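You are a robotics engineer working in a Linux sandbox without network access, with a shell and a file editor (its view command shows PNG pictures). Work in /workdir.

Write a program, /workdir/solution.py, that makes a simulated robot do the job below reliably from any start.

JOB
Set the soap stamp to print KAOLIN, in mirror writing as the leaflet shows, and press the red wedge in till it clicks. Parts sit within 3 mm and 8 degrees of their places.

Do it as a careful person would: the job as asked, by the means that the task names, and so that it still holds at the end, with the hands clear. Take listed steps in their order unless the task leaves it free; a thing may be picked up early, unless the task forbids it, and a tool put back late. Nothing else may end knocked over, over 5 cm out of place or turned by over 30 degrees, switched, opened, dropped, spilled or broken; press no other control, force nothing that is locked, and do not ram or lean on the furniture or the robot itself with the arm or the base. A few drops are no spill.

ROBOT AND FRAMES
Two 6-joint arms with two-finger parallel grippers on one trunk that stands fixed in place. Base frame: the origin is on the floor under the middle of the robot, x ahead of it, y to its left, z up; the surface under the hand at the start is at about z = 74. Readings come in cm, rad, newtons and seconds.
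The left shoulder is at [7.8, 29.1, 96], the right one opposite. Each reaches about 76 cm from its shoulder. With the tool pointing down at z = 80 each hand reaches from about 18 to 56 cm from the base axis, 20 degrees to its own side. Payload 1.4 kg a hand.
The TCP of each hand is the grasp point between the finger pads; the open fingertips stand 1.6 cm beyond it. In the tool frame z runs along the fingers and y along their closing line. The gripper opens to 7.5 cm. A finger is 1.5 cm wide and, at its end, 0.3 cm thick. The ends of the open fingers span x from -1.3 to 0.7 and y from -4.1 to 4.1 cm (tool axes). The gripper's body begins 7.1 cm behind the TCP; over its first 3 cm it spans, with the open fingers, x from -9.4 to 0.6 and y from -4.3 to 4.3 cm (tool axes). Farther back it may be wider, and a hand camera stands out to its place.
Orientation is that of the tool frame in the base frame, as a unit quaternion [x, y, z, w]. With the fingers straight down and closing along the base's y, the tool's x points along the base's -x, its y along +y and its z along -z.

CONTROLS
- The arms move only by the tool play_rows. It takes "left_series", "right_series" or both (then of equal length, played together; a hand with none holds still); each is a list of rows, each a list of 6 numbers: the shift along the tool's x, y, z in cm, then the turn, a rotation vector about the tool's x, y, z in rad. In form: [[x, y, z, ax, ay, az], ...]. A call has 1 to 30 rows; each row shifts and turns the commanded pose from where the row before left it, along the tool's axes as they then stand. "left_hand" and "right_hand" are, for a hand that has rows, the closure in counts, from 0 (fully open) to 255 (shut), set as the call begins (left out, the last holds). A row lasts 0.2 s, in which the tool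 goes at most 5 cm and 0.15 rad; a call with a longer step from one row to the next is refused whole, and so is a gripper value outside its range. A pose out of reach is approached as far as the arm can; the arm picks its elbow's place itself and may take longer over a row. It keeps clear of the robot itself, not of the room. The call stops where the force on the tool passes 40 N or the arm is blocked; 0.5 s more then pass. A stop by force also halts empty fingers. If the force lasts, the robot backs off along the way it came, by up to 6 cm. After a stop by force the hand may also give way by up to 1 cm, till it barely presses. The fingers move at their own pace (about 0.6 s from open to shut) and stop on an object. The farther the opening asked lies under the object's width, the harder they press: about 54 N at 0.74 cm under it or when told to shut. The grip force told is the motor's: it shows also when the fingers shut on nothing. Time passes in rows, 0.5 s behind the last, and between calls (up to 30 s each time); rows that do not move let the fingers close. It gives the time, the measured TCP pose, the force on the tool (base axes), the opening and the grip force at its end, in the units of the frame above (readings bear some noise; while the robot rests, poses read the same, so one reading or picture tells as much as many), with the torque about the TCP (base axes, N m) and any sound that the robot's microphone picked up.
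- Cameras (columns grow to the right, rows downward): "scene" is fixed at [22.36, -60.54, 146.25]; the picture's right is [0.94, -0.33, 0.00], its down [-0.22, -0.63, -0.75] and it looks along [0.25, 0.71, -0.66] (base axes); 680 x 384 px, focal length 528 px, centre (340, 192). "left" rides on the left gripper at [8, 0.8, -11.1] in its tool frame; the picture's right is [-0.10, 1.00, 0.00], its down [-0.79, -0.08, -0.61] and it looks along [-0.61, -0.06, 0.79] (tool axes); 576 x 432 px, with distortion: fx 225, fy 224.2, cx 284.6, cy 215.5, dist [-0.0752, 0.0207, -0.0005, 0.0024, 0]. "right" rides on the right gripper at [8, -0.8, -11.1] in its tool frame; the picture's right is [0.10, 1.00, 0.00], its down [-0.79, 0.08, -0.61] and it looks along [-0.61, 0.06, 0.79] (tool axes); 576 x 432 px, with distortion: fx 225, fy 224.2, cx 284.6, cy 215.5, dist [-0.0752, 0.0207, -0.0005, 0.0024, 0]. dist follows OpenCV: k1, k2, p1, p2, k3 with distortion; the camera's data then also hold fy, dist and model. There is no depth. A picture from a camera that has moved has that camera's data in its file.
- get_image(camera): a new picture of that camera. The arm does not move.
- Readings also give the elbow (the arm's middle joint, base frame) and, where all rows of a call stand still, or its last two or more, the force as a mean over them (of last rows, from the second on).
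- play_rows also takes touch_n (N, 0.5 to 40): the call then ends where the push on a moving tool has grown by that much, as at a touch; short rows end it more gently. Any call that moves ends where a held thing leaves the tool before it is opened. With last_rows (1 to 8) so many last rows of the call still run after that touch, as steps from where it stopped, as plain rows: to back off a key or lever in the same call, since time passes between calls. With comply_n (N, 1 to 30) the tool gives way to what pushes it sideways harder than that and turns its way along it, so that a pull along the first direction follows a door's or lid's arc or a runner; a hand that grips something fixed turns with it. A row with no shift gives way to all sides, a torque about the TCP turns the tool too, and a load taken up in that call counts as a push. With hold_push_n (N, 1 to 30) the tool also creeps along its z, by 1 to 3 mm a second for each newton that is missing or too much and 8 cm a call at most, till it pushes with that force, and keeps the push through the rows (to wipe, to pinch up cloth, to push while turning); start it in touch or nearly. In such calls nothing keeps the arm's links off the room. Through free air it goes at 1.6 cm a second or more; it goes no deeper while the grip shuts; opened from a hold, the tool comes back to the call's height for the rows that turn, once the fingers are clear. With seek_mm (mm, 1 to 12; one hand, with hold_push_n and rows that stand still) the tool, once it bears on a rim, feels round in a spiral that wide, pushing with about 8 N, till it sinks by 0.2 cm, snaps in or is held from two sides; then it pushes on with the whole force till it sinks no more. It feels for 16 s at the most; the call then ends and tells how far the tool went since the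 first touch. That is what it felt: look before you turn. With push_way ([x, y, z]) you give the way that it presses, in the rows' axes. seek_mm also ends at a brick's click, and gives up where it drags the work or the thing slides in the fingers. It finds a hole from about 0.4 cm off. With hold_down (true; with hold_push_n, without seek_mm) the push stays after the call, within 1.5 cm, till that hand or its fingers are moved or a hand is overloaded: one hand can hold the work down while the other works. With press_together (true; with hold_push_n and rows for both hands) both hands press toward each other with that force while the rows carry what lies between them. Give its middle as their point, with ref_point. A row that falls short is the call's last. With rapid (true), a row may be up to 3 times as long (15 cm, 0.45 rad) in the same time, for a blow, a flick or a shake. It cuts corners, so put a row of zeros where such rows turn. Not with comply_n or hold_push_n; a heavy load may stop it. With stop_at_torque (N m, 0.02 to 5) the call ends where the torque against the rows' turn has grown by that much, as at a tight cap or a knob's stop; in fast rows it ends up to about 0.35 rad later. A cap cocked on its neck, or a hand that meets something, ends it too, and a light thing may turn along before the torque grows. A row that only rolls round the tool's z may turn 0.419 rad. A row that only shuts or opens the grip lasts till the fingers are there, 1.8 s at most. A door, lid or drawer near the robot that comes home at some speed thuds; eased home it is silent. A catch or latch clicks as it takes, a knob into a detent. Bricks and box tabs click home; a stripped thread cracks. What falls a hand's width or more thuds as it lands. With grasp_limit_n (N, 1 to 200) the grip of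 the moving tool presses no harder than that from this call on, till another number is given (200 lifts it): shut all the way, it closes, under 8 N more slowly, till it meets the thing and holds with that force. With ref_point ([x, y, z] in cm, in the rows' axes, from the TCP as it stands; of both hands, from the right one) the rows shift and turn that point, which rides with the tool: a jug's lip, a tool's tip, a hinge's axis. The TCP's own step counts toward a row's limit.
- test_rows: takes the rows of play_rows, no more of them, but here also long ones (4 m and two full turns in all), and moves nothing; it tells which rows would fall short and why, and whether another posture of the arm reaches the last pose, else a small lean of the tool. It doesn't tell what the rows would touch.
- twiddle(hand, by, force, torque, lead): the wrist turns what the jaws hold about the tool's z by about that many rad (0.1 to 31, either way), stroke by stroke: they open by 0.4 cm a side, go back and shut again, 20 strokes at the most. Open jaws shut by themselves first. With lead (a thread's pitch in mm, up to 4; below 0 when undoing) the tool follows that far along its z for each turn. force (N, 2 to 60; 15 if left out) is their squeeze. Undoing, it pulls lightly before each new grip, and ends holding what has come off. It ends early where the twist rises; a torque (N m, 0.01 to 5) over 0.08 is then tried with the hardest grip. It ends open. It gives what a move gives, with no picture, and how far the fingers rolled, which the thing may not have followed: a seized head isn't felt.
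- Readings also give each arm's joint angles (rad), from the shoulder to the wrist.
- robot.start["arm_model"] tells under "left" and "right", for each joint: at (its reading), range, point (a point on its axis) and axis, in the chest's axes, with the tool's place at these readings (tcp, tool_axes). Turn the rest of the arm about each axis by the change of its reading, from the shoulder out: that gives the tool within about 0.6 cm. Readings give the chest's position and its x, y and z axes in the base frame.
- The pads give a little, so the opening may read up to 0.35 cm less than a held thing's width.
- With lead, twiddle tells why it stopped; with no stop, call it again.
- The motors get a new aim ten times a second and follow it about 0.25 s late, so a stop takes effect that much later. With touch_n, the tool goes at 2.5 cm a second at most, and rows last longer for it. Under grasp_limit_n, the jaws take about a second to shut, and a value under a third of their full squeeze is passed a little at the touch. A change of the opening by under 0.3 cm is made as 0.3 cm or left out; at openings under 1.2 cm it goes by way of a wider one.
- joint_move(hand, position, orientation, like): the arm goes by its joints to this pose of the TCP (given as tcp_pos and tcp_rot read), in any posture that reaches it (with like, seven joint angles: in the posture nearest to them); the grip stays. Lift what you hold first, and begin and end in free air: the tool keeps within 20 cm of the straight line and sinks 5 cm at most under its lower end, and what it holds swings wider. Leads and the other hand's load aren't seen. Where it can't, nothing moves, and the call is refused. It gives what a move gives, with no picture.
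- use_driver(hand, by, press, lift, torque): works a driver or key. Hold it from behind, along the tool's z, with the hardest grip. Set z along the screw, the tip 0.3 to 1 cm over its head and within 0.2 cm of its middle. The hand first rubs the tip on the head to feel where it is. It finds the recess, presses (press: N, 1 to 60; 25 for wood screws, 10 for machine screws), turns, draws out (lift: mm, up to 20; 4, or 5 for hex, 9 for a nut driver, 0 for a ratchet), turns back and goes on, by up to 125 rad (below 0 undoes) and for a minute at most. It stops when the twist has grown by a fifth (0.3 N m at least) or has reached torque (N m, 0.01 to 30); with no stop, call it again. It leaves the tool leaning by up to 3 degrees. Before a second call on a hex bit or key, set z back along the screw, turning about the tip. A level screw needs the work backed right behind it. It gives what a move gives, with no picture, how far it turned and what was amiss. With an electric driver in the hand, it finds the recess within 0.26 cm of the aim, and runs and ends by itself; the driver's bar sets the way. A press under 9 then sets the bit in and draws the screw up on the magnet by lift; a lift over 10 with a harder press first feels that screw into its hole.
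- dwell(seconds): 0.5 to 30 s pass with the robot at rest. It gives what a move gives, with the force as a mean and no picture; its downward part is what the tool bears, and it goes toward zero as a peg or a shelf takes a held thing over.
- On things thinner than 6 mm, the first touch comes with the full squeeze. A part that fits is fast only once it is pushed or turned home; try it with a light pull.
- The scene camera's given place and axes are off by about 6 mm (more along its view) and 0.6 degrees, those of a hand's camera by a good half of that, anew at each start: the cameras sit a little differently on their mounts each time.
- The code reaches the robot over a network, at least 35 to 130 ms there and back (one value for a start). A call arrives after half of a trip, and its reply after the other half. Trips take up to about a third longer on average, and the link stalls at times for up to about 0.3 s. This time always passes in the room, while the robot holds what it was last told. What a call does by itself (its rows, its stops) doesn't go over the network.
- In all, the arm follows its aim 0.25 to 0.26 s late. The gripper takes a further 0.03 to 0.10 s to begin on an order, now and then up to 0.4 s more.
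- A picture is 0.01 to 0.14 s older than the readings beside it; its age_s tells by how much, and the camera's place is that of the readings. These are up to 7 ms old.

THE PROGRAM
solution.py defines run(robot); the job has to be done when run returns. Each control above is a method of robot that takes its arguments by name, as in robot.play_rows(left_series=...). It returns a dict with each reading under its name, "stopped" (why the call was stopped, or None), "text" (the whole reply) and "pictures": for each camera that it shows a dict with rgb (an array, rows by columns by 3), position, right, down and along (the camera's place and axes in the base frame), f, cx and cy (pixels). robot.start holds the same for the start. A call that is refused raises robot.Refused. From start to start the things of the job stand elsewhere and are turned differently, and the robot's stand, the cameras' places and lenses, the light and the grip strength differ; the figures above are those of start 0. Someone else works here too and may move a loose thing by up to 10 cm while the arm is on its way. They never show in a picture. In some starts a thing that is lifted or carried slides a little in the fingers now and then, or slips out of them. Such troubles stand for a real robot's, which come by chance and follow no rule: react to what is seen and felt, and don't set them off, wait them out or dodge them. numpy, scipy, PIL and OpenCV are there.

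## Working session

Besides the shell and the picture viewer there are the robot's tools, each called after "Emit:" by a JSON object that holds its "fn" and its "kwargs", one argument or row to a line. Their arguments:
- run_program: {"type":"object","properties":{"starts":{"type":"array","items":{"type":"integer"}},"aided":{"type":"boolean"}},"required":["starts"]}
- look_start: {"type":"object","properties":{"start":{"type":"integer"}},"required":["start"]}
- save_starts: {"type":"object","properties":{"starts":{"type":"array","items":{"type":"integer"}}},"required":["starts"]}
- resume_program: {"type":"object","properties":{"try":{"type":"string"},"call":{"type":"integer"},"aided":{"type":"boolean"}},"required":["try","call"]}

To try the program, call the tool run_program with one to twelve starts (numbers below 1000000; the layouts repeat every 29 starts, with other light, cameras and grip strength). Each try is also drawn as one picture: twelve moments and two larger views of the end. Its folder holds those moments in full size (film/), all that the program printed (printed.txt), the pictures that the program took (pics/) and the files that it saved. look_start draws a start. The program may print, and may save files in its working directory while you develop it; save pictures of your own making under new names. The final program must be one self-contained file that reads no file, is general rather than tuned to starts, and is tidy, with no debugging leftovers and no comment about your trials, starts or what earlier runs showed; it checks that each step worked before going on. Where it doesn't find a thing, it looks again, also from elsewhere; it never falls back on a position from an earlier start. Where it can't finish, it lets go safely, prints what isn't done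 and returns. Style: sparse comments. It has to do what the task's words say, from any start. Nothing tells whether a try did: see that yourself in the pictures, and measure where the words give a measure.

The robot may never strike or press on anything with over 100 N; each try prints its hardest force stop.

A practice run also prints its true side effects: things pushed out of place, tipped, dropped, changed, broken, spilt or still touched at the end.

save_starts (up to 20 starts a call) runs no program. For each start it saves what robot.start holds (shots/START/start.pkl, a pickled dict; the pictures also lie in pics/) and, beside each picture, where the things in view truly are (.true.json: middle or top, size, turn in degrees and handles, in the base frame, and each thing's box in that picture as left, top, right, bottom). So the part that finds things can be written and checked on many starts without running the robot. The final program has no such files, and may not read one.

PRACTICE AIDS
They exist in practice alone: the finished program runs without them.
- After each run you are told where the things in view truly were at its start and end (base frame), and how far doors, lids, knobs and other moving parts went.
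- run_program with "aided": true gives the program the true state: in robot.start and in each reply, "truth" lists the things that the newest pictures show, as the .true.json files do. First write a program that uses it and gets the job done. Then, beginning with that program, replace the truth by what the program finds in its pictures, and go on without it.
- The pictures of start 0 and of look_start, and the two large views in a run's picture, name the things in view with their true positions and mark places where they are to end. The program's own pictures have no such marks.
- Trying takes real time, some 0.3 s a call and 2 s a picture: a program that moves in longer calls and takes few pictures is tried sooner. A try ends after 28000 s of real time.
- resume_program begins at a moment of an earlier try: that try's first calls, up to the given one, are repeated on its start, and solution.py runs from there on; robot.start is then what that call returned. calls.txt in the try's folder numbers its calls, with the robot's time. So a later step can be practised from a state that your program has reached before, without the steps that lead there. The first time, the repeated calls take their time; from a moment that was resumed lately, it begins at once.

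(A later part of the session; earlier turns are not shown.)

```bash
cd /workdir && cat src/p3_world.py
```

```text
# ---------------------------------------------------------------- what is known

TABLE_Z = 74.0


class Belief:
    """A joint Gaussian over named vectors."""

    def __init__(self):
        self.mean, self.covariance, self.index = np.zeros(0), np.zeros((0, 0)), {}

    def __getitem__(self, key):
        return self.mean[self.index[key]]

    def reset(self, key, spread, mean=0.0):
        if key not in self.index:
            self.index[key] = len(self.mean) + np.arange(len(spread))
            self.mean, self.covariance = (np.pad(a, (0, len(spread))) for a in (self.mean, self.covariance))
        self.loosen(key, spread, keep=0)
        self.mean[self.index[key]] = mean

    def loosen(self, key, spread, keep=1.0):
        i = self.index[key]
        self.mean[i] *= keep
        self.covariance[i] *= keep
        self.covariance[:, i] *= keep
        self.covariance[i, i] += np.square(spread)

    def update(self, keys, residual, noise, gate=26):
        """Pulls residual() toward zero, unless it is too far off to be believed."""
        i = np.concatenate([self.index[key] for key in keys])
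        mean = self.mean[i]

        def residual_at(x):
            self.mean[i] = x
            return residual()

        H, r = jacobian(residual_at, mean), residual_at(mean)
        S = H @ self.covariance[np.ix_(i, i)] @ H.T + noise
        if r @ np.linalg.solve(S, r) > gate:
            return False
        gain = self.covariance[:, i] @ H.T @ inv(S)
        self.mean -= gain @ r
        self.covariance -= gain @ S @ gain.T
        return True


@lru_cache(64)
def levers(q):
    """How far the hand's weight hangs out from each joint."""
    return -jacobian(lambda x: apply(forward(np.zeros(3), x), (-4, 0, -12)), np.array(q))[2]


# What lies between an arm's readings and its true pose: spread and mean.
ARM_ERRORS = {
    "zero": ([0.002, 0.003, 0.004, 0.022, 0.026, 0.04], [0, 0, 0.005, 0, 0, 0]),
    "sag": ([0, 1e-4, 5e-5, 7e-4, 22e-4, 0], [0, 2e-4, 0, 7e-4, 20e-4, 0]),
    "play": ([0.0015], [0.004]),
    "drift": ([0.001, 0.001, 0.001, 0.004, 0.004, 0.004], 0),
    "stand": ([0.3, 0.3, 0.3, 0.008, 0.008, 0.008], 0),
    "mount": ([0.35, 0.35, 0.35, 0.003, 0.003, 0.003], 0),
    "range": ([0.013, 0.01], [0.013, -0.007]),
}


class Limb:
    """One arm's readings, and the true poses that follow from them."""

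    def __init__(self, hand, start, belief):
        self.hand, self.belief = hand, belief
        self.keys = [(hand, kind) for kind in ARM_ERRORS]
        for key, (spread, mean) in zip(self.keys, ARM_ERRORS.values()):
            belief.reset(key, spread, mean)
        model = start["arm_model"][hand]
        self.base = np.r_[model["point"][0][:2], model["point"][1][2]] + start["chest position"]
        self.sense, self.finger_fits, self.shift = 0, 0, np.zeros(3)
        self.read(start)
        self.mount = inv(self.read_pose) @ View(start["pictures"][hand]).read_pose
        self.last_look = self.joints

    def read(self, reply):
        self.read_pose = pose(self.shift + reply[f"{self.hand}_tcp_pos"],
                              Rotation.from_quat(reply[f"{self.hand}_tcp_rot"]).as_matrix())
        self.joints = inverse(self.base, self.read_pose)
        self.opening = reply[f"{self.hand}_gripper_width"]

    def error(self, kind):
        return self.belief[self.hand, kind]

    def slack(self, q, sense):
        """True joints less read joints; sense is the way the base joint last turned."""
        slack = self.error("zero") + self.error("drift") + self.error("sag") * levers(tuple(q))
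        slack[0] -= self.error("play")[0] * sense
        return slack

    def stand(self):
        return pose(self.base) @ step(self.error("stand")) @ pose(-self.base)

    def tool(self, q=None, sense=None):
        q, sense = (self.joints, self.sense) if q is None else (q, sense)
        return self.stand() @ forward(self.base, q + self.slack(q, sense))

    def camera(self, q=None, sense=None):
        return self.tool(q, sense) @ self.lens()

    def lens(self):
        return self.mount @ step(self.error("mount"))

    def joints_for(self, T, sense=0):
        """The readings at which the tool truly has this pose, or these poses close to each other."""
        q = inverse(self.base, inv(self.stand()) @ T, LEAST_BEND)
        return q - self.slack(q.reshape(-1, 6)[-1], sense)

    def begin_look(self, view):
        """A picture tells the pose more finely than the readings do, so these are shifted to agree."""
        seen = view.read_pose @ inv(self.mount)
        self.shift = self.shift + (seen - self.read_pose)[:3, 3]
        self.read_pose, self.joints = seen, inverse(self.base, seen)
        keep = 0.85 * np.exp(-norm(self.joints - self.last_look) / 0.5)
        self.belief.loosen((self.hand, "drift"), np.multiply(ARM_ERRORS["drift"][0], np.sqrt(1 - keep ** 2)), keep)
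        self.belief.loosen((self.hand, "zero"), np.multiply(ARM_ERRORS["zero"][0], 0.03))
        self.last_look = self.joints

    def see_fingers(self, view):
        fit = fit_fingers(view, inv(self.lens()), self.opening)
        if fit.cost < 0.2:
            self.finger_fits += self.belief.update(
                [(self.hand, "mount")], lambda: step_between(fit.pose, inv(self.lens()))[:3], 0.07 ** 2 * np.eye(3))

    def hide_hand(self, view):
        for side in (-1, 1):
            for piece in finger_pieces(self.opening, side):
                view.cover(view.hidden, apply(inv(self.lens()), piece), 3)
        row, column = int(view.centre[1] + 0.2 * view.focal[1]), int(view.centre[0])
        view.hidden[row:, column - 200:column + 200] = 1


def resting(name, M):
    """M set flat on the table, on the face that it is nearest to lying on."""
    axis = 2 if name == HOLDER else abs(M[2, :3]).argmax()
    up = M[:3, axis] * np.sign(M[2, axis])
    R = Rotation.align_vectors([UP], [up])[0].as_matrix() @ M[:3, :3]
    return pose((*M[:2, 3], TABLE_Z + (0 if name == HOLDER else SIZE[name][axis] / 2)), R)


def upright(M):
    return M[2, 2] > 0.5


def flipped_like(name, M, like):
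    return M @ spin(np.pi) if name in SYMMETRIC and np.trace(M[:3, :2].T @ like[:3, :2]) < 0 else M


def prior_of(spread):
    return np.diag(np.array(spread) ** -2.0)


def turned_prior(prior, M):
    """A prior given in the table's axes, in those of a part at M."""
    R = np.kron(np.eye(2), M[:3, :3])
    return R.T @ prior @ R


@dataclass
class Part:
    parent: str
    anchor: np.ndarray
    seen_from: float = np.inf


ON_TABLE = np.array([3, 3, 0.01, 0.003, 0.003, 0.3])
FALLEN_SPREAD = np.array([0.4, 0.4, 0.01, 0.003, 0.003, 0.1])
IN_HAND = np.array([0.15, 0.02, 0.15, 0.015, 0.03, 0.01])
IN_HOLDER = np.array([0.15, 0.04, 0.02, 0.01, 0.01, 0.02])
SLID = np.array([0.3, 0.02, 0.4, 0.03, 0.2, 0.02])
ASKEW = np.array([0.3, 0.1, 0.3, 0.2, 0.2, 0.2])
NUDGED = np.array([0.15, 0.15, 0, 0, 0, 0.02])
# What a fit is off by: a share of its range, then its pose.
FIT_NOISE = {TABLE: (0.016, [0.025, 0.025, 0.02, 0.02, 0.02, 0.014]),
             HAND: (0.04, [0.03, 0.03, 0.03, 0.04, 0.04, 0.03]),
             HOLDER: (0.016, [0.03, 0.02, 0.03, 0.02, 0.015, 0.008])}
BLOCK_PRIOR = prior_of([1, 1, 1, 0.07, 0.07, 0.5])
FALLEN_PRIOR = prior_of([1, 1, 0.1, 0.02, 0.02, 0.5])
HOLDER_PRIOR = prior_of([1, 1, 1, 0.07, 0.07, 0.2])
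HELD_PRIOR = prior_of([0.4, 0.4, 0.4, 0.1, 0.1, 0.1])
POSTURES = [turn(deg(axis)) for axis in ((0, 0, 0), (180, 0, 0), (90, 0, 0), (-90, 0, 0), (0, 90, 0), (0, -90, 0))]
WORK_AREA = (np.array([48.0, 8.0]), np.array([29.0, 42.0]))


class World:
    """Where the parts and the hands truly are, from all pictures so far."""

    def __init__(self, start):
        self.belief = Belief()
        self.limbs = {hand: Limb(hand, start, self.belief) for hand in HANDS}
        self.parts, self.last_place = {}, {}
        self.spots, self.view, self.holder_due = [], None, False
        self.clutter = Clutter()

    def put(self, name, parent, anchor, spread):
        self.parts[name] = Part(parent, anchor, self.parts[name].seen_from if name in self.parts else np.inf)
        self.belief.reset(name, spread)

    def forget(self, name):
        self.last_place[name] = self.place(name)[:2, 3]
        del self.parts[name]

    def attach(self, limb, name):
        """The fingers centre the block between them and, unless they hold its edges, square it up."""
        M = inv(limb.tool()) @ self.place(name)
        axis, R = abs(M[1, :3]).argmax(), np.eye(3)
        if limb.opening < SIZE[name][axis] + 0.05:
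            R = Rotation.align_vectors([(0, np.sign(M[1, axis]), 0)], [M[:3, axis]])[0].as_matrix()
        self.put(name, limb.hand, pose(M[:3, 3] * (1, 0, 1), R @ M[:3, :3]), IN_HAND)

    def detach(self, name, parent):
        M = self.place(name)
        if parent == TABLE:
            self.put(name, TABLE, resting(name, M), ON_TABLE)
        else:
            self.put(name, HOLDER, flipped_like(name, slot(name), inv(self.place(HOLDER)) @ M), IN_HOLDER)

    def on(self, parent):
        if parent == HOLDER and HOLDER not in self.parts:
            return []
        return [name for name, part in self.parts.items() if part.parent == parent and name != HOLDER]

    def excess(self, name):
        """How far a part in the holder stands toward the red end from its place."""
        return max(self.local(name)[0, 3] - slot(name)[0, 3], 0)

    def row_excess(self, name):
        return sum(self.excess(other) for other in ORDER[:ORDER.index(name)][-1:])

    def local(self, name):
        x, anchor = self.belief[name], self.parts[name].anchor
        return pose(anchor[:3, 3] + x[:3], turn(x[3:]) @ anchor[:3, :3])

    def place(self, name):
        parent = self.parts[name].parent
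        if parent == TABLE:
            return self.local(name)
        return (self.place(HOLDER) if parent == HOLDER else self.limbs[parent].tool()) @ self.local(name)

    def strays(self):
        """Small things on the open table that have no name yet."""
        spots = [xy for xy in self.spots if np.all(abs(xy - WORK_AREA[0]) < WORK_AREA[1] - (3, 0))
                 and self.clutter.distance(np.array([(*xy, TABLE_Z + 2)]))[0] > 1
                 and self.clutter.bare_share(xy, 2.5, 4) > 0.6]
        if HOLDER in self.parts:
            holder = inv(self.place(HOLDER))
            spots = [xy for xy in spots if np.any(abs(apply(holder, (*xy, TABLE_Z))[:2]) > BASE_HALF + 0.5)]
        return spots

    def expected(self, limb, name):
        return inv(limb.camera()) @ self.place(name)

    def weigh(self, limb, name, fit):
        standing = self.parts[name].parent == TABLE and upright(self.parts[name].anchor)
        kind = int(name == HOLDER)
        ranging, spread = FIT_NOISE[HOLDER if kind else TABLE if standing else HAND]
        ray = np.r_[inv(fit.pose)[:3, 3] - kind * RIM * UP, 0, 0, 0]
        noise = inv(fit.information) * (1 + 3 * kind) + np.outer(ray, ray) * ranging ** 2 + np.diag(spread) ** 2

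        def residual():
            M = flipped_like(name, self.expected(limb, name), fit.pose)
            return step_between(fit.pose, M) - fit.offset - limb.error("range")[kind] * ray * norm(ray) / 28

        return self.belief.update(limb.keys + [name], residual, noise)

    def weigh_moved(self, limb, name, fit, spread):
        """As weigh, but where the fit is too far off, the part may have moved by this much."""
        if self.weigh(limb, name, fit):
            return True
        self.belief.loosen(name, spread)
        return self.weigh(limb, name, fit)

    def note(self, limb, name, fit):
        """Takes in a part seen on the table; a far sighting doesn't overrule a nearer one."""
        distance, known = norm(fit.pose[:3, 3]), self.parts.get(name)
        if known and (known.parent != TABLE or not upright(known.anchor)):
            return False
        M = resting(name, limb.camera() @ fit.pose)
        if known:
            M = flipped_like(name, M, self.place(name))
        if not (known and self.weigh(limb, name, fit)):
            if known and np.all(abs(step_between(M, self.place(name))) < 8 * NUDGED + 0.1):
                return distance < 30 and self.weigh_moved(limb, name, fit, 3 * NUDGED)
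            rivals = [other for other in self.on(TABLE) if norm(self.place(other)[:2, 3] - M[:2, 3]) < 1.3]
            rivals = set(rivals + [name] * bool(known))
            if distance > 30 and any(self.parts[other].seen_from < distance for other in rivals):
                return False
            for other in rivals - {name}:
                self.forget(other)
            self.put(name, TABLE, M, ON_TABLE)
            if not self.weigh(limb, name, fit):
                self.forget(name)
                return False
        self.parts[name].seen_from = min(self.parts[name].seen_from, distance)
        return True

    def covered(self, view, camera, names, grow=2):
        mask = view.hidden.copy()
        for name in names:
            corners = apply(inv(camera) @ self.place(name), outline(name))
            if corners[:, 2].min() > 2:
                view.cover(mask, corners, grow)
        return mask

    def see_held(self, view, limb, name):
        self.belief.loosen(name, SLID / 10)
        M, mask = self.expected(limb, name), np.zeros_like(view.hidden)
        for other in self.on(HOLDER):
            corners = apply(self.expected(limb, other), outline(other))
            if norm(corners[4:].mean(0)) < norm(M[:3, 3]):
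                view.cover(mask, corners, 3)
        patch = Patch(view, name, M, 16, mask, HAND)
        for sunk in (0, 0.4, 0.8):
            fit = patch.fit(name, inv(limb.camera()) @ raised(self.place(name), -sunk), HELD_PRIOR, 10)
            if fit.cost < 0.22:
                return self.weigh_moved(limb, name, fit, SLID) or (fit.cost < 0.13 and self.weigh_moved(limb, name, fit, ASKEW))
        return False

    def track(self, limb, name, setting):
        """Whether a known block on the table shows in the last picture, however flat the view of it."""
        if name not in self.parts:
            return False
        patch = Patch(self.view, name, self.expected(limb, name), 12, self.view.hidden, setting)
        guesses = [inv(limb.camera()) @ raised(self.place(name), height) for height in (0, -0.35, 0.35)]
        fit = min((patch.fit(name, guess, HELD_PRIOR, 10) for guess in guesses), key=lambda fit: fit.cost)
        if fit.cost < 0.25 and self.weigh_moved(limb, name, fit, NUDGED):
            return True
        if upright(self.place(name)):
            return False
        guess, overlap = Silhouette(self.view, name, guesses[0], self.view.hidden).match(guesses[0])
        fit = Patch(self.view, name, guess, 12, self.view.hidden, setting).fit(name, guess, HELD_PRIOR, 10)
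        return overlap > 0.6 and fit.cost < 0.2 and self.weigh_moved(limb, name, fit, 5 * NUDGED)

    def see_seated(self, limb, name):
        """Whether the last picture shows the letter in its place in the row, the right way up."""
        view, M, top = self.view, self.expected(limb, HOLDER) @ slot(name), SIZE[name][2] / 2 * UP
        if not view.free(view.project(apply(M, outline(name)[4:]))).all() or inv(M)[2, 3] < 0.45 * norm(M[:3, 3]):
            return False
        found, score = letter_in_row(view, name, M)
        if score < 0.65 or (name not in SYMMETRIC and score < letter_in_row(view, name, found @ spin(np.pi))[1]):
            return False
        direction = apply(found, top) / norm(apply(found, top))
        for _ in range(2):
            if self.belief.update(limb.keys + [name, HOLDER], lambda: np.cross(
                    apply(self.expected(limb, name), top), direction), 0.07 ** 2 * np.eye(3)):
                return True
            self.belief.loosen(name, (0.4, 0, 0, 0, 0, 0))
        return False

    def sighting(self, limb):
        return self.view, limb, limb.joints, limb.sense

    def see_fallen(self, name, xy, sightings):
        """Tells from several pictures on which face the part lies at xy, if it is there."""
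        others = [other for other in self.on(TABLE) + [HOLDER] * (HOLDER in self.parts) if other != name]
        looks = []
        for view, limb, q, sense in sightings:
            camera = limb.camera(q, sense)
            mask, M = self.covered(view, camera, others), inv(camera) @ pose((*xy, TABLE_Z + 1))
            if view.free(view.project(apply(M, outline(name))), mask).sum() > 5:
                looks.append((camera, Silhouette(view, name, M, mask), Patch(view, name, M, 16, mask)))
        looks = [look for look in looks if look[1].area > 1.2]
        if not looks:
            return False

        def matched(M):
            poses, overlaps = [], []
            for camera, silhouette, _ in looks:
                seen, overlap = silhouette.match(inv(camera) @ M)
                ray = camera[:3, :3] @ seen[:3, 3]
                poses.append(pose(camera[:3, 3] + ray * (M[2, 3] - camera[2, 3]) / ray[2], M[:3, :3]))
                overlaps.append(overlap)
            return np.mean(overlaps) - 0.3 * np.var(poses, 0).sum(), poses

        def drawn(overlap, poses):
            fits = [patch.fit(name, inv(camera) @ M, turned_prior(FALLEN_PRIOR, M))
                    for M, (camera, _, patch) in zip(poses, looks)]
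            score = np.mean([np.log(fit.total + 1) + 2 * min(fit.cost, 0.5) for fit in fits]) - 5 * overlap
            return score, resting(name, looks[-1][0] @ fits[-1].pose)

        guesses = [matched(resting(name, pose((*xy, 0)) @ spin(yaw) @ pose(R=R)))
                   for R in POSTURES for yaw in deg(np.arange(0, 360, 10))]
        likely = []
        for overlap, poses in sorted(guesses, key=lambda guess: -guess[0]):
            turns = [turn_of(inv(poses[0]) @ flipped_like(name, other[0], poses[0])) for _, other in likely]
            if overlap > 0.7 and len(likely) < 12 and all(norm(t) > 0.5 for t in turns):
                likely.append((overlap, poses))
        if not likely:
            return False
        M = min((drawn(*guess) for guess in likely), key=lambda entry: entry[0])[1]
        self.put(name, TABLE, M, FALLEN_SPREAD)
        self.spots = [spot for spot in self.spots if norm(spot - M[:2, 3]) > 2]
        return True

    def see_holder(self, view, limb, search):
        mask = self.covered(view, limb.camera(), self.on(HOLDER) + self.on(TABLE))
        self.holder_due = False
        if HOLDER in self.parts and norm(self.expected(limb, HOLDER)[:3, 3]) < 50:
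            M = self.expected(limb, HOLDER)
            if view.free(view.project(apply(M, outline(HOLDER)))).sum() > 1:
                fit = fit_holder(view, M, HOLDER_PRIOR, mask)
                self.holder_due = fit.total > 30
                if fit.cost < 0.3 and self.weigh(limb, HOLDER, fit):
                    return True
                if fit.cost < 0.15 and self.holder_due and norm(M[:3, 3]) < 30:
                    return self.weigh_moved(limb, HOLDER, fit, 3 * NUDGED)
        if not search:
            return False
        guess, score = holder_guess(view, inv(limb.camera()) @ pose((*WORK_AREA[0], TABLE_Z)), WORK_AREA[1])
        if score < (0.35 if any(part.parent == HOLDER for part in self.parts.values()) else 0.6):
            return False
        fit = fit_holder(view, guess, HOLDER_PRIOR, view.hidden)
        return fit.cost < 0.3 and stripe_shown(view, fit.pose) and self.note(limb, HOLDER, fit)

    def see_blocks(self, view, limb, middle, half):
        mask = self.covered(view, limb.camera(), [HOLDER] * (HOLDER in self.parts) + self.on(HOLDER))
        camera = limb.camera()

        def plain(xy):
            """Whether a block there would show well."""
            M = pose((*xy, TABLE_Z + 1.2))
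            pixels = view.project(apply(inv(camera) @ M, outline(WEDGE)))
            away = camera[:3, 3] - M[:3, 3]
            return (norm(away) < 46 and away[2] > np.sin(deg(36)) * norm(away) and view.free(pixels, mask).all()
                    and np.all(abs(xy - middle) < half))

        level = inv(camera) @ pose((*middle, TABLE_Z + 1.2))
        spots = [(camera @ M)[:2, 3] for M in block_spots(view, level, half, mask)]
        due = [self.place(name)[:2, 3] for name in self.on(TABLE)]
        due = [xy for xy in due if plain(xy) and all(norm(xy - spot) > 1.5 for spot in spots)]
        self.spots = [xy for xy in self.spots if not plain(xy) and all(norm(xy - spot) > 2 for spot in spots)]
        seen = set()
        for xy in filter(plain, spots + due):
            hints = [(name, self.expected(limb, name)) for name in self.on(TABLE) if norm(self.place(name)[:2, 3] - xy) < 1.5]
            if any(not upright(self.place(name)) for name, _ in hints):
                continue
            found = identify(view, inv(camera) @ pose((*xy, TABLE_Z + 1.2)), BLOCK_PRIOR, mask, hints)
            if found and found[0] not in seen and self.note(limb, *found):
                seen.add(found[0])
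        known = [self.place(name)[:2, 3] for name in self.on(TABLE)]
        spots = [xy for xy in spots if HOLDER in self.parts and coloured(view, inv(camera) @ pose((*xy, TABLE_Z + 1.2)))]
        self.spots = [xy for xy in self.spots + spots if all(norm(xy - other) > 2 for other in known)]
        return seen

    def observe(self, hand, picture, area=None, holder_wanted=False):
        """Takes in a picture and tells which parts it showed; area is where to look for loose blocks."""
        limb, view = self.limbs[hand], View(picture)
        limb.begin_look(view)
        if limb.opening > FULL_OPENING - 0.3 and limb.finger_fits < 4:
            limb.see_fingers(view)
        limb.hide_hand(view)
        seen = {name for name in self.on(hand) if self.see_held(view, limb, name)}
        view.hidden = self.covered(view, limb.camera(), self.on(hand), 3)
        if self.see_holder(view, limb, holder_wanted or HOLDER not in self.parts):
            seen.add(HOLDER)
        if area is not None:
            seen |= self.see_blocks(view, limb, *area)
            parts = self.covered(view, limb.camera(), seen - set(self.on(hand)), 4) > view.hidden
            self.clutter.add(view, limb, parts, [self.place(name)[:2, 3] for name in seen])
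        self.view = view
        return seen


class Clutter:
    """How high other things may stand: a place is free where the table was seen through it."""

    ORIGIN, SHAPE = np.array([10.0, -60.0, TABLE_Z]), (80, 135, 36)
    UNSEEN, LOW, EDGE, LEAN = 18.0, 3.0, 23.0, 2.2

    def __init__(self):
        self.cells = np.moveaxis(np.indices(self.SHAPE[:2]), 0, -1) + self.ORIGIN[:2]
        self.heights = self.UNSEEN + np.maximum(self.cells[..., 0] - 68, 0)
        self.near_parts = np.zeros(self.SHAPE[:2], bool)
        self.waiting, self.distances = [], None

    def add(self, view, limb, parts, places):
        for xy in places:
            self.near_parts |= norm(self.cells - xy, axis=-1) < 14
        brassy, ruddy = cv2.blur(view.brassy, (5, 5)), cv2.blur(view.ruddy, (5, 5))
        table = (brassy > -0.09) & (brassy < 0.15) & (ruddy > -0.05) & (ruddy < 0.12) & (view.image[..., 1] > 0.3)
        table = cv2.morphologyEx((table & (view.hidden == 0)).astype(np.uint8), cv2.MORPH_OPEN, np.ones((5, 5)))
        _, labels, stats, _ = cv2.connectedComponentsWithStats(table)
        table = (table > 0) & (stats[labels, cv2.CC_STAT_AREA] > 12000)
        blocked = cv2.dilate((~(table | parts)).astype(np.uint8), np.ones((3, 3)))
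        self.waiting.append((view, blocked, limb, limb.joints, limb.sense))

    def carve(self):
        """Done as late as can be, when the cameras' poses are known best."""
        levels = np.arange(26)
        voxels = np.moveaxis(np.indices((*self.SHAPE[:2], len(levels))), 0, -1) + self.ORIGIN
        for view, blocked, limb, q, sense in self.waiting:
            camera = limb.camera(q, sense)
            points = apply(inv(camera), voxels)
            distance = norm(points, axis=-1)
            free = (view.free(view.project(points), blocked) & (points[..., 2] > 0.45 * distance)
                    & (camera[2, 3] - voxels[..., 2] > 0.45 * distance))
            free = free[..., :-1] & free[..., 1:]
            self.heights = np.minimum(self.heights, np.where(free.any(-1), free.argmax(-1), np.inf))
        self.waiting = []
        # Polished things mirror the table, so away from the parts anything at all counts as tall.
        heights = np.where(self.near_parts | (self.heights < 2), self.heights, np.maximum(self.heights, self.UNSEEN))
        heights = np.minimum(heights, self.leaflets(heights > self.LOW))
        heights[(heights <= self.LOW) | (self.cells[..., 0] < self.EDGE)] = 0
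        self.distances = ndimage.distance_transform_edt(np.arange(self.SHAPE[2]) >= heights[..., None])

    def leaflets(self, tall):
        """Long straight things at the back are leaflets, and those lean away."""
        lines = [cv2.line(np.zeros((13, 27), np.uint8), (0, k), (26, 12 - k), 1) for k in range(13)]
        back = (tall & (self.cells[..., 0] > 55)).astype(np.uint8)
        straight = np.max([cv2.morphologyEx(back, cv2.MORPH_OPEN, line) for line in lines], 0)
        straight = cv2.dilate(straight, np.ones((3, 5))) & back
        return np.where(straight, 1 + self.LEAN * np.cumsum(straight, 0), np.inf)

    def distance(self, points):
        if self.waiting:
            self.carve()
        return ndimage.map_coordinates(self.distances, np.moveaxis(points - self.ORIGIN, -1, 0),
                                       order=1, mode="nearest") - 0.5

    def bare_share(self, xy, inner, outer):
        if self.waiting:
            self.carve()
        away = norm(self.cells - xy, axis=-1)
        return np.mean(self.heights[(away >= inner) & (away < outer)] <= 1)
```

```bash
cd /workdir && cat src/p4_plan.py src/p5_motion.py
```

```text
# ---------------------------------------------------------------- planning

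# Balls round the gripper, wrist and camera, with room to spare: x, y, z in the tool, and radius.
HAND_BALLS = np.array([(x, y, -8.3, 2.1) for x in np.linspace(-8.5, -0.3, 4) for y in np.linspace(-3.4, 3.4, 4)]
                      + [(-4.4, 0, z, 5.4) for z in (-13, -17, -21, -25)]
                      + [(x, y, z, 2.05) for x, z in ((9.65, -11.3), (7.75, -12.7)) for y in (-1.3, 1.3)]
                      + [(4.5, 0, -13, 3.0)])
FOREARM_RADIUS = 4.5
FIXED_BOXES = [(pose((0, 0, TABLE_Z - 50)), (200, 200, 50)), (pose((0, 0, 0)), (16.3, 70, 84.5)),
               (pose((0, 0, 0)), (12, 70, 130))]
TILTS = deg([-12, 0, 10, 20, 30, 38, 44])
FAR_TILTS = deg([44, 48, 50, 52])
TIPPING = deg([(44, -36), (-34, 46), (44, -30), (-30, 44)])
OPEN_BY, CONTACT_GRID = 1.3, 0.04
LOOK_RISE, SLOT_RISE, CARRY_RISE = 5.0, 3.6, 6.5
ROOMY, TIGHT, STRETCHED = 1.8, 1.0, 0.2
LIFT = np.array([0, -1, 0, 1, 0, 0])
SKEWS = deg([-15, 15, -30, 30, 45])
# Poses high over everything, for the left hand: position, yaw and tilt.
PARK = ((28, 42, 98), 0, 9)
SURVEY = (((31, 24, 96), 0, 5), ((32, 4, 96), -25, 5), ((48, 6, 96), -15, 20), ((47, 28, 96), 5, 15))


def high_pose(hand, position, yaw, tilt):
    return pose(np.multiply(position, (1, SIDE[hand], 1)), facing(deg(yaw) * SIDE[hand], deg(tilt)))


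@lru_cache(None)
def hand_balls(opening):
    heights, backs, thicknesses = np.transpose(FINGER_CUTS)
    fingers = [(x, side * (opening / 2 + np.interp(h, heights, thicknesses)), TIP - h, 0.25 + 0.08 * h)
               for h in (0, 0.7, 1.4, 2.2, 3.2, 4.7, 6.5) for side in (-1, 1)
               for x in np.linspace(np.interp(h, heights, backs), FINGER_FRONT, 3 + int(h / 2))]
    return np.r_[HAND_BALLS, fingers]


def box_of(name, M):
    if name == HOLDER:
        return M, (*BASE_HALF, RIM)
    return M, SIZE[name] / 2


def box_distances(boxes, points):
    frames, halves = np.array([inv(M) for M, _ in boxes]), np.array([half for _, half in boxes])
    beyond = abs(points @ frames[:, :3, :3].transpose(0, 2, 1) + frames[:, None, :3, 3]) - halves[:, None]
    return (norm(np.maximum(beyond, 0), axis=-1) + np.minimum(beyond.max(-1), 0)).min(0)


@lru_cache(None)
def finger_contact(tilt, depth):
    """Where a finger's face lies within depth of its lowest point, and the TCP's height over that point."""
    heights, backs, _ = np.transpose(FINGER_CUTS)
    x, h = np.meshgrid(np.arange(FINGER_FRONT, -4, -CONTACT_GRID), np.arange(0, 3, CONTACT_GRID))
    points = np.stack([x, 0 * x, TIP - h], -1)[x > np.interp(h, heights, backs)] @ facing(0, tilt).T
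    lowest = points[:, 2].min()
    return points[points[:, 2] < lowest + depth, 0], -lowest


@dataclass
class Grip:
    hand: str
    tool: np.ndarray
    width: float
    merit: float
    goal: np.ndarray = None


def grip_on(hand, name, M, yaw, tilt, tip_height, shun=0):
    """A grip across a block at M, in its frame; the fingers don't overhang the side opposite to shun."""
    level = pose(M[:3, 3]) @ spin(yaw)
    corners = apply(inv(level) @ M, solid(name)[0])
    low, high = corners.min(0), corners.max(0)
    xs, tcp_height = finger_contact(tilt, round(high[2] - low[2] - tip_height, 1))
    offset = -xs.mean()
    if shun:
        offset = shun * max(shun * offset, 0.12 - high[0] - (shun * xs).min())
    area = np.sum(abs(xs + offset) < high[0]) * CONTACT_GRID ** 2
    tool = inv(M) @ level @ pose((offset, 0, low[2] + tip_height + tcp_height), facing(0, tilt))
    return Grip(hand, tool, high[1] - low[1], 2 * min(area, 0.9) - 5 * (tilt - deg(12)) ** 2)


def level_heading(M):
    axis = M[:3, abs(M[2, :3]).argmin()]
    return np.arctan2(axis[1], axis[0])


def best_of(grips):
    return max((grip for grip in grips if grip.merit > -np.inf), key=lambda grip: grip.merit, default=None)


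class Planner:
    def __init__(self, world):
        self.world = world
        self.random = np.random.default_rng(0)
        self.whim = 0.0

    def boxes(self, hand, ignore=()):
        world = self.world
        parked = high_pose(HANDS[hand == HANDS[0]], *PARK)
        boxes = FIXED_BOXES + [(parked @ pose((0.5, 0, -15)), (11, 6.5, 17))]
        boxes += [(pose((*xy, TABLE_Z + 1.2)), (0.9, 0.9, 1.2)) for xy in world.strays()]
        names = world.on(TABLE) + world.on(HOLDER) + [HOLDER] * (HOLDER in world.parts)
        return boxes + [box_of(name, world.place(name)) for name in names if name not in ignore]

    def clearance(self, poses, balls, boxes):
        points = (balls[:, :3] @ poses[:, :3, :3].transpose(0, 2, 1) + poses[:, None, :3, 3]).reshape(-1, 3)
        radii = np.tile(balls[:, 3], len(poses))
        return min((box_distances(boxes, points) - radii).min(),
                   (self.world.clutter.distance(points) - np.maximum(radii, 0.6)).min())

    def merit(self, hand, T, opening, boxes, rise=LOOK_RISE, least_room=TIGHT):
        """How comfortably the tool comes down to T."""
        poses = np.array([raised(T, height) for height in (rise + 1.5, rise / 2, 0)])
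        limb = self.world.limbs[hand]
        if joint_room(inverse(limb.base, poses, LEAST_BEND)) < 0:
            return -np.inf
        q = limb.joints_for(poses)
        room, short = joint_room(q), norm((limb.tool(q[-1], 0) - T)[:3, 3])
        if room < least_room or short > 0.5:
            return -np.inf
        clear = min(self.clearance(poses, hand_balls(round(opening, 1)), boxes),
                    self.world.clutter.distance(forearm(limb.base, q[-1])).min() - FOREARM_RADIUS)
        if clear < 0:
            return -np.inf
        return 0.5 * min(room, 3) + 2 * min(clear, 0.6) - 5 * short + self.whim * self.random.normal()

    def insertions(self, name, holder, tilts=TILTS, least_room=TIGHT):
        """The grips with which the part can be set into a holder at this pose."""
        grips, M = [], holder @ slot(name)
        for hand in HANDS:
            boxes = self.boxes(hand, [HOLDER, name] + self.world.on(HOLDER))
            for side, tilt in product((1, -1), tilts):
                grip = grip_on(hand, name, M, heading(M) + np.pi * (side < 0), tilt,
                               RIM - FLOOR + 0.22, side * (name != ORDER[0]))
                grip.merit += self.merit(hand, M @ grip.tool, grip.width + OPEN_BY, boxes, SLOT_RISE, least_room)
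                grip.merit += 0.12 * side * slot(name)[0, 3]
                grip.goal = np.eye(4)
                grips += [grip] * bool(grip.merit > -np.inf)
        return grips

    def fetching(self, name, M, insertions, boxes):
        """The best grip that takes an upright block from M straight to its slot."""
        grips = []
        for grip, flip in product(insertions, (spin(0), spin(np.pi))[:1 + (name in SYMMETRIC)]):
            merit = self.merit(grip.hand, M @ flip @ grip.tool, grip.width + OPEN_BY, boxes[grip.hand])
            grips.append(Grip(grip.hand, flip @ grip.tool, grip.width, grip.merit + merit, flip))
        return best_of(grips)

    def free_places(self, name, near):
        boxes = self.boxes(HANDS[0], [name])[len(FIXED_BOXES):]
        places = np.array([(x, y, TABLE_Z + 1) for x in range(28, 57, 3) for y in range(-21, 37, 3)], float)
        places = places[box_distances(boxes, places) > 4, :2]
        cost = norm(places - near, axis=1) + 1.5 * norm((places - (40, 0)) * (1, 0.5), axis=1)
        chosen = []
        for xy in places[np.argsort(cost + 10 * self.whim * self.random.normal(size=len(cost)))]:
            if all(norm(xy - other) > 5 for other in chosen) and self.world.clutter.bare_share(xy, 0, 4) == 1:
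                chosen.append(xy)
        return chosen[:10]

    def loose_grips(self, name, M, tilts, boxes, skews=(0,), far=False):
        """The grips that can take the block off the table; a skew one holds it by two edges."""
        grips = []
        tip_height = max(0.4, M[2, 3] - lowest(name, M) + (0.15 if far else -0.3))
        for hand, quarter, skew, tilt in product(HANDS, range(4), skews, tilts):
            grip = grip_on(hand, name, M, level_heading(M) + quarter * np.pi / 2 + skew, tilt, tip_height)
            grip.merit += self.merit(hand, M @ grip.tool, grip.width + OPEN_BY, boxes[hand],
                                     least_room=STRETCHED if far else TIGHT) - bool(skew)
            grips += [grip] * bool(grip.merit > -np.inf)
        return sorted(grips, key=lambda grip: -grip.merit)

    def set_down(self, name, grip, R, places, boxes, drop=0.0):
        """The grip with the best goal on the table for a block turned like R about any upright axis."""
        height = drop - lowest(name, pose(R=R))
        for xy in places:
            goals = [pose((*xy, TABLE_Z + height)) @ spin(yaw) @ pose(R=R) for yaw in deg(np.arange(0, 360, 30))]
            found = best_of(Grip(grip.hand, grip.tool, grip.width, grip.merit + self.merit(
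                grip.hand, goal @ grip.tool, grip.width + OPEN_BY, boxes[grip.hand]), goal) for goal in goals)
            if found:
                return found

    def righting(self, name, M, places, boxes):
        """A grip and a goal that roll a fallen block a quarter turn toward upright."""
        for first, last in TIPPING:
            for grip in self.loose_grips(name, M, [first], boxes):
                axis = (M @ grip.tool)[:3, 1]
                R = turn(axis * (first - last)) @ M[:3, :3]
                found = R[2, 2] > M[2, 2] + 0.5 and self.set_down(name, grip, R, places, boxes)
                if found:
                    return found

    def staging(self, M, grips, places, onward, boxes):
        """One of the grips, with a goal on the table from which onward() finds a way."""
        found = []
        for xy in places:
            for yaw in deg(np.arange(0, 360, 30)):
                goal = pose((*xy, M[2, 3])) @ spin(yaw) @ pose(R=M[:3, :3])
                there = best_of(Grip(grip.hand, grip.tool, grip.width, grip.merit + self.merit(
                    grip.hand, goal @ grip.tool, grip.width + OPEN_BY, boxes[grip.hand]), goal) for grip in grips)
                further = there and onward(goal)
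                if further:
                    there.merit += further.merit
                    found.append(there)
            if len(found) > 5:
                break
        return best_of(found)

    def next_move(self, name):
        """A grip on the block, and whether it leads into the holder rather than back to the table."""
        world = self.world
        M, boxes = world.place(name), {hand: self.boxes(hand, [name]) for hand in HANDS}
        places = self.free_places(name, M[:2, 3])
        if upright(M):
            ways = (partial(self.fetching, name, insertions=self.insertions(name, world.place(HOLDER), *ease), boxes=boxes)
                    for ease in ((TILTS[:4], ROOMY), (TILTS[:5], ROOMY), (TILTS, TIGHT)))
        else:
            ways = [partial(self.righting, name, places=places, boxes=boxes)]
        grips = self.loose_grips(name, M, TILTS, boxes)
        if not grips or grips[0].merit < 1.5:
            grips += self.loose_grips(name, M, TILTS, boxes, SKEWS)[:6]
        grips = grips or self.loose_grips(name, M, FAR_TILTS, boxes, (0, *SKEWS), far=True)[:6]
        for onward in ways:
            grip = onward(M)
            if grip:
                return grip, upright(M)
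            grip = self.staging(M, grips, places, onward, boxes)
            if grip:
                return grip, False
        return None, False

    def handy(self, holder, tilts):
        """Whether the whole row can be set with ease into a holder at this pose."""
        return all(self.insertions(name, holder, tilts, ROOMY) for name in ORDER)

    def holder_grips(self, ignore):
        """Grips across the holder's base or, failing those, on an end wall of its empty channel."""
        M, grips = self.world.place(HOLDER), []
        holds = [(x, yaw, 2 * BASE_HALF[1], 0.9, FRAME_FOOT) for x in (-4.4, -2.2, 0, 2.2, 4.4) for yaw in (0, np.pi)]
        if not self.world.on(HOLDER):
            holds += [(x * (FRAME_HALF[0] + MOUTH_HALF[0]) / 2, y * np.pi / 2, FRAME_HALF[0] - MOUTH_HALF[0], FLOOR + 0.1, RIM)
                      for x, y in product((-1, 1), repeat=2)]
        for hand in HANDS:
            boxes = self.boxes(hand, ignore)
            for (x, yaw, width, low, high), tilt in product(holds, TILTS):
                xs, tcp_height = finger_contact(tilt, round(high - low, 1))
                tool = pose((x, 0, 0)) @ spin(yaw) @ pose((-(xs.min() + xs.max()) / 2, 0, low + tcp_height), facing(0, tilt))
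                merit = self.merit(hand, M @ tool, width + OPEN_BY, boxes, CARRY_RISE) + width - abs(x) / 2 - 3 * tilt ** 2
                if merit > -np.inf and self.clearance((M @ tool)[None], HAND_BALLS, [box_of(HOLDER, M)]) > 0:
                    grips.append(Grip(hand, tool, width, merit))
        return sorted(grips, key=lambda grip: -grip.merit)

    def carrying(self):
        """A grip and a goal that bring the holder, in a straight line, to a handy and open place."""
        world = self.world
        M, ignore = world.place(HOLDER), [HOLDER] + world.on(HOLDER)
        boxes = {hand: self.boxes(hand, ignore) for hand in HANDS}
        body = np.array([(x, y, 1.3, 2.2) for x in np.linspace(-5.5, 5.5, 6) for y in (-1.5, 1.5)])
        goals = [pose((x - M[0, 3], y - M[1, 3], 0)) @ M @ spin(yaw)
                 for x, y, yaw in product(range(33, 52, 3), range(-21, 31, 3), deg(np.arange(-60, 61, 20)))]

        def appeal(goal):
            room = self.clearance(goal[None], body, boxes[HANDS[0]][len(FIXED_BOXES):])
            way = step_between(M, goal)
            if room < 1.5 or norm(way[:3]) < 6 or world.clutter.bare_share(goal[:2, 3], 0, 7) < 1:
                return -np.inf
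            return min(room, 5) - 0.15 * norm(way[:3]) - abs(way[5]) - 0.2 * norm((goal[:2, 3] - (40, 0)) * (1, 0.3))

        def passable(grip, goal):
            A, B = raised(M @ grip.tool, CARRY_RISE), raised(goal @ grip.tool, CARRY_RISE)
            path = np.array([A @ step(step_between(A, B) * share) for share in np.linspace(0, 1, 15)])
            return (self.merit(grip.hand, goal @ grip.tool, grip.width + OPEN_BY, boxes[grip.hand], CARRY_RISE) > -np.inf
                    and joint_room(world.limbs[grip.hand].joints_for(path)) > TIGHT
                    and self.clearance(path, hand_balls(round(grip.width, 1)), boxes[grip.hand]) > 0
                    and self.clearance(path @ inv(grip.tool), body, boxes[grip.hand]) > 0.5)

        ranked = sorted(((appeal(goal), k) for k, goal in enumerate(goals)), reverse=True)
        for grip, (merit, k) in product(self.holder_grips(ignore)[:6], ranked[:40]):
            if merit > -np.inf and passable(grip, goals[k]) and self.handy(goals[k], TILTS[1:4]):
                return Grip(grip.hand, grip.tool, grip.width, merit, goals[k])

    def unloading(self, limb, name):
        """A goal on the table for the block in the hand."""
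        M, grip = self.world.place(name), Grip(limb.hand, inv(self.world.local(name)), limb.opening, 0)
        places, boxes = self.free_places(name, M[:2, 3]), {limb.hand: self.boxes(limb.hand)}
        for drop, R in product((0, 0.8), (resting(name, M)[:3, :3], M[:3, :3])):
            found = self.set_down(name, grip, R, places, boxes, drop)
            if found:
                return found

    def viewpoint(self, hand, point, distance, bearing=None):
        """A tool pose from which the camera looks at the point, if possible along this bearing."""
        limb, boxes = self.world.limbs[hand], self.boxes(hand)
        outward = np.arctan2(*(point[:2] - limb.base[:2])[::-1])
        sight, best = turn([0, deg(-18), 0])[:, 2], (-np.inf, None)
        for yaw, tilt, extra in product(deg(np.arange(-120, 121, 30)), deg([0, 12, 24, 32]), (0, 6, 12)):
            R = facing(outward + yaw, tilt)
            T = pose(point - R @ (limb.mount[:3, 3] + (distance + extra) * sight), R)
            if bearing is None:
                astray = abs(yaw) / 4 + 2 * tilt
            else:
                astray = 2 * abs(wrap(outward + yaw - bearing)) + 2 * abs(tilt - deg(24))
            merit = self.merit(hand, T, limb.opening, boxes, 0) - astray - extra / 8
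            if merit > best[0]:
                merit -= 4 * (self.world.clutter.distance(point - np.outer(range(4, distance), R @ sight)).min() < 0.5)
            if merit > best[0] and self.clearance(T[None], self.hand_and_load(limb), boxes) > 2:
                best = merit, T
        return best

    def hand_and_load(self, limb):
        loads = [np.c_[apply(self.world.local(name), outline(name)), np.full(8, 0.3)] for name in self.world.on(limb.hand)]
        return np.vstack([hand_balls(round(limb.opening, 1)), *loads])

    def hemmed_in(self, limb):
        """Whether the hand had better go straight up before it goes anywhere else."""
        balls, boxes = self.hand_and_load(limb), self.boxes(limb.hand)
        here, above = (self.clearance(raised(limb.tool(), height)[None], balls, boxes) for height in (0, 3))
        return here < 0.8 and above > here + 0.2 and joint_room(limb.joints_for(raised(limb.tool(), 3))) > 0.3

    def lifts(self, limb, q):
        """Joints that hold the hand ever higher over where q has it."""
        T, found = forward(limb.base, q), [q]
        for height in (3, 6, 10, 15, 21):
            above = inverse(limb.base, raised(T, height))
            found.append(above if joint_room(above) > 0.5 else np.clip(found[-1] + 0.1 * LIFT, JOINT_LOW + 0.05, JOINT_HIGH - 0.05))
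        return found

    def route(self, limb, goal):
        """Joint waypoints to the goal, as low as leaves the hand and its load clear."""
        balls, boxes = self.hand_and_load(limb), self.boxes(limb.hand)
        boxes[1:3] = [(M, np.subtract(half, 1.5)) for M, half in boxes[1:3]]

        def clear(a, b):
            path = np.linspace(a, b, 2 + int(abs(b - a)[:3].max() / 0.04 + abs(b - a)[3:].max() / 0.15))
            offset = limb.slack(b, 0)
            return self.clearance(np.array([limb.stand() @ forward(limb.base, q + offset) for q in path]), balls, boxes)

        def legs(q):
            least = min(clear(q, q), 1.0) - 0.3
            return [(k, above, clear(q, above) - least) for k, above in enumerate(self.lifts(limb, q))]

        def direct(start, end):
            options = []
            for (up, a, first), (down, b, last) in sorted(product(legs(start), legs(end)), key=lambda p: p[0][0] + p[1][0]):
                options.append((min(first, last, clear(a, b) - 1.2), [a] * (up > 0) + [b] * (down > 0) + [end]))
                if options[-1][0] > 0:
                    break
            return max(options, key=lambda option: option[0])

        spare, waypoints = direct(limb.joints, goal)
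        if spare < 0:
            hub = limb.joints_for(pose((34, 18 * SIDE[limb.hand], 98), facing(0, 0)))
            (first, there), (last, onward) = direct(limb.joints, hub), direct(hub, goal)
            if min(first, last) > spare + 0.2:
                spare, waypoints = min(first, last), there + onward
        return waypoints if spare > -0.8 else None


# ---------------------------------------------------------------- motion

class Setback(Exception):
    """A step didn't work; the job goes on from a fresh look."""


class Lost(Setback):
    """A search of the whole table found nothing."""


# A joint starts to follow only once its command leads by this much.
FRICTION = np.array([10, 24, 20, 17, 17, 15]) * 1e-3
STIFFNESS = np.array([80, 80, 80, 10, 10, 10])
REACH = np.array([50, 50, 35, 25, 25, 20])
GRIP_FORCE, HOME_FORCE, MOST_FORCE = 22, 16, 33


class Arm:
    def __init__(self, robot, limb):
        self.robot, self.limb, self.hand = robot, limb, limb.hand
        self.reply = robot.start
        self.command = self.goal = None
        self.bias, self.lean, self.sag, self.learnt_at = np.zeros((4, 6))
        self.clicked = False

    def call(self, control, **arguments):
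        self.reply = getattr(self.robot, control)(**arguments)
        self.limb.read(self.reply)
        for sound in re.findall("snap|click|pop", str(self.reply.get("heard", ""))):
            self.clicked = sound != "pop"

    def rows(self, rows, **options):
        """Whether all rows were played as given."""
        for k in range(0, len(rows), 30):
            self.call("play_rows", **{f"{self.hand}_series": np.round(rows[k:k + 30], 6).tolist()}, **options)
            if self.reply["stopped"] or "as far as the arm can" in self.reply["text"]:
                return False
        return True

    def play(self, commands, **options):
        rows, at = [], self.command
        for T in commands:
            whole = step_between(at, T)
            for left in range(int(max(norm(whole[:3]) / 4, norm(whole[3:]) / 0.13)) + 1, 0, -1):
                rows.append(step_between(at, T) / left)
                at = at @ step(rows[-1])
        self.command = None
        if not self.rows(rows, **options):
            raise Setback(f"the {self.hand} arm stopped: {self.reply['stopped'] or 'out of reach'}")
        self.command = at

    def regain(self, height):
        """Rises out of any contact and makes the command known again."""
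        goal = self.limb.read_pose[2, 3] + height
        for _ in range(8):
            if self.limb.read_pose[2, 3] >= goal:
                break
            self.rows([np.r_[self.limb.read_pose[2, :3] * 0.7, 0, 0, 0]] * 3)
        q = np.clip(self.limb.joints, JOINT_LOW + 0.02, JOINT_HIGH - 0.02)
        T = forward(self.limb.base, q)
        self.call("joint_move", hand=self.hand, position=T[:3, 3].tolist(), like=self.reply[f"{self.hand}_joint angles"],
                  orientation=Rotation.from_matrix(T[:3, :3]).as_quat().tolist())
        self.command, self.goal = T, self.limb.joints
        self.lean, self.sag = np.zeros((2, 6))

    def give(self, q, point=(0, 0, 0)):
        """How far each joint yields to 1 N that pulls down at this point of the tool."""
        return -jacobian(lambda x: apply(forward(self.limb.base, x), point)[2] / 100, q) / STIFFNESS

    def drive(self, waypoints, pace, pause=0, load=(0, (0, 0, 0))):
        """Takes the joint readings through the waypoints, at pace cm a row; load is a weight and its place at the end."""
        commands = []
        if joint_room(np.array(waypoints)) < 0:
            raise Setback(f"the {self.hand} arm can't reach that far")
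        for q in waypoints:
            move = q - self.goal
            lean = np.where(abs(move) > 0.003, np.sign(move), self.lean)
            path = np.linspace(self.goal, q, int(abs(move * REACH).max() / pace) + 2)
            commands += list(path[int(np.all(lean == self.lean)):] + lean * FRICTION)
            commands += commands[-1:] * pause
            self.goal, self.lean = q, lean
        commands += commands[-1:] * 2
        self.limb.sense = self.lean[0]
        sags = np.linspace(self.sag, load[0] * self.give(self.goal, load[1]), len(commands))
        self.sag = sags[-1]
        self.play([forward(self.limb.base, q) for q in np.clip(commands + self.bias - sags, JOINT_LOW, JOINT_HIGH)])

    def line(self, A, B, pace=0.5, **load):
        """Moves the tool straight from where it was sent to, near the true pose A, to the true pose B."""
        whole = step_between(A, B)
        shares = np.linspace(0, 1, int(norm(whole[:3]) / 1.7) + 2)[1:]
        self.drive(self.limb.joints_for(np.array([A @ step(whole * s) for s in shares]), self.lean[0]), pace, **load)

    def rise(self, height):
        T = self.limb.tool(self.goal, self.lean[0])
        self.line(T, raised(T, height), 0.8)

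    def approach(self, T, height=1.5, sense=1):
        """Comes down to the true pose T with every joint running the same way each time."""
        above, goal = self.limb.joints_for(np.array([raised(T, height), T]), sense)
        way = np.where(abs(goal - above) > 0.003, np.sign(goal - above), 1)
        way[0] = sense
        self.drive([above, np.clip(above - 1.4 * way * FRICTION, JOINT_LOW, JOINT_HIGH), above, goal], 0.6)
        gain = 0.8 if norm(goal - self.learnt_at) > 0.3 else 0.5
        self.bias = np.clip(self.bias + gain * (goal - self.limb.joints), -0.04, 0.04)
        self.learnt_at = goal

    def open_to(self, width):
        self.play([self.command], **{f"{self.hand}_hand": round(255 * (1 - width / FULL_OPENING))})

    def squeeze(self, force=GRIP_FORCE):
        self.play([self.command] * 2, grasp_limit_n=force, **{f"{self.hand}_hand": 255})

    def press(self, opening):
        """Pushes straight down, ever harder, till a click is heard; lets go while it still pushes."""
        base = self.limb.base
        rest, per_newton = inverse(base, self.command), self.give(self.limb.joints)

        def push(*forces):
            self.play([forward(base, np.clip(rest + force * per_newton, JOINT_LOW, JOINT_HIGH)) for force in forces])

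        for force in range(6, 40, 3):
            push(force - 1.5, force, force)
            if norm(self.reply[f"{self.hand}_wrist_force"]) > (HOME_FORCE if self.clicked else MOST_FORCE):
                break
        push(*np.linspace(force, 8, 4))
        self.open_to(opening)
        push(4, 0, 0)
```

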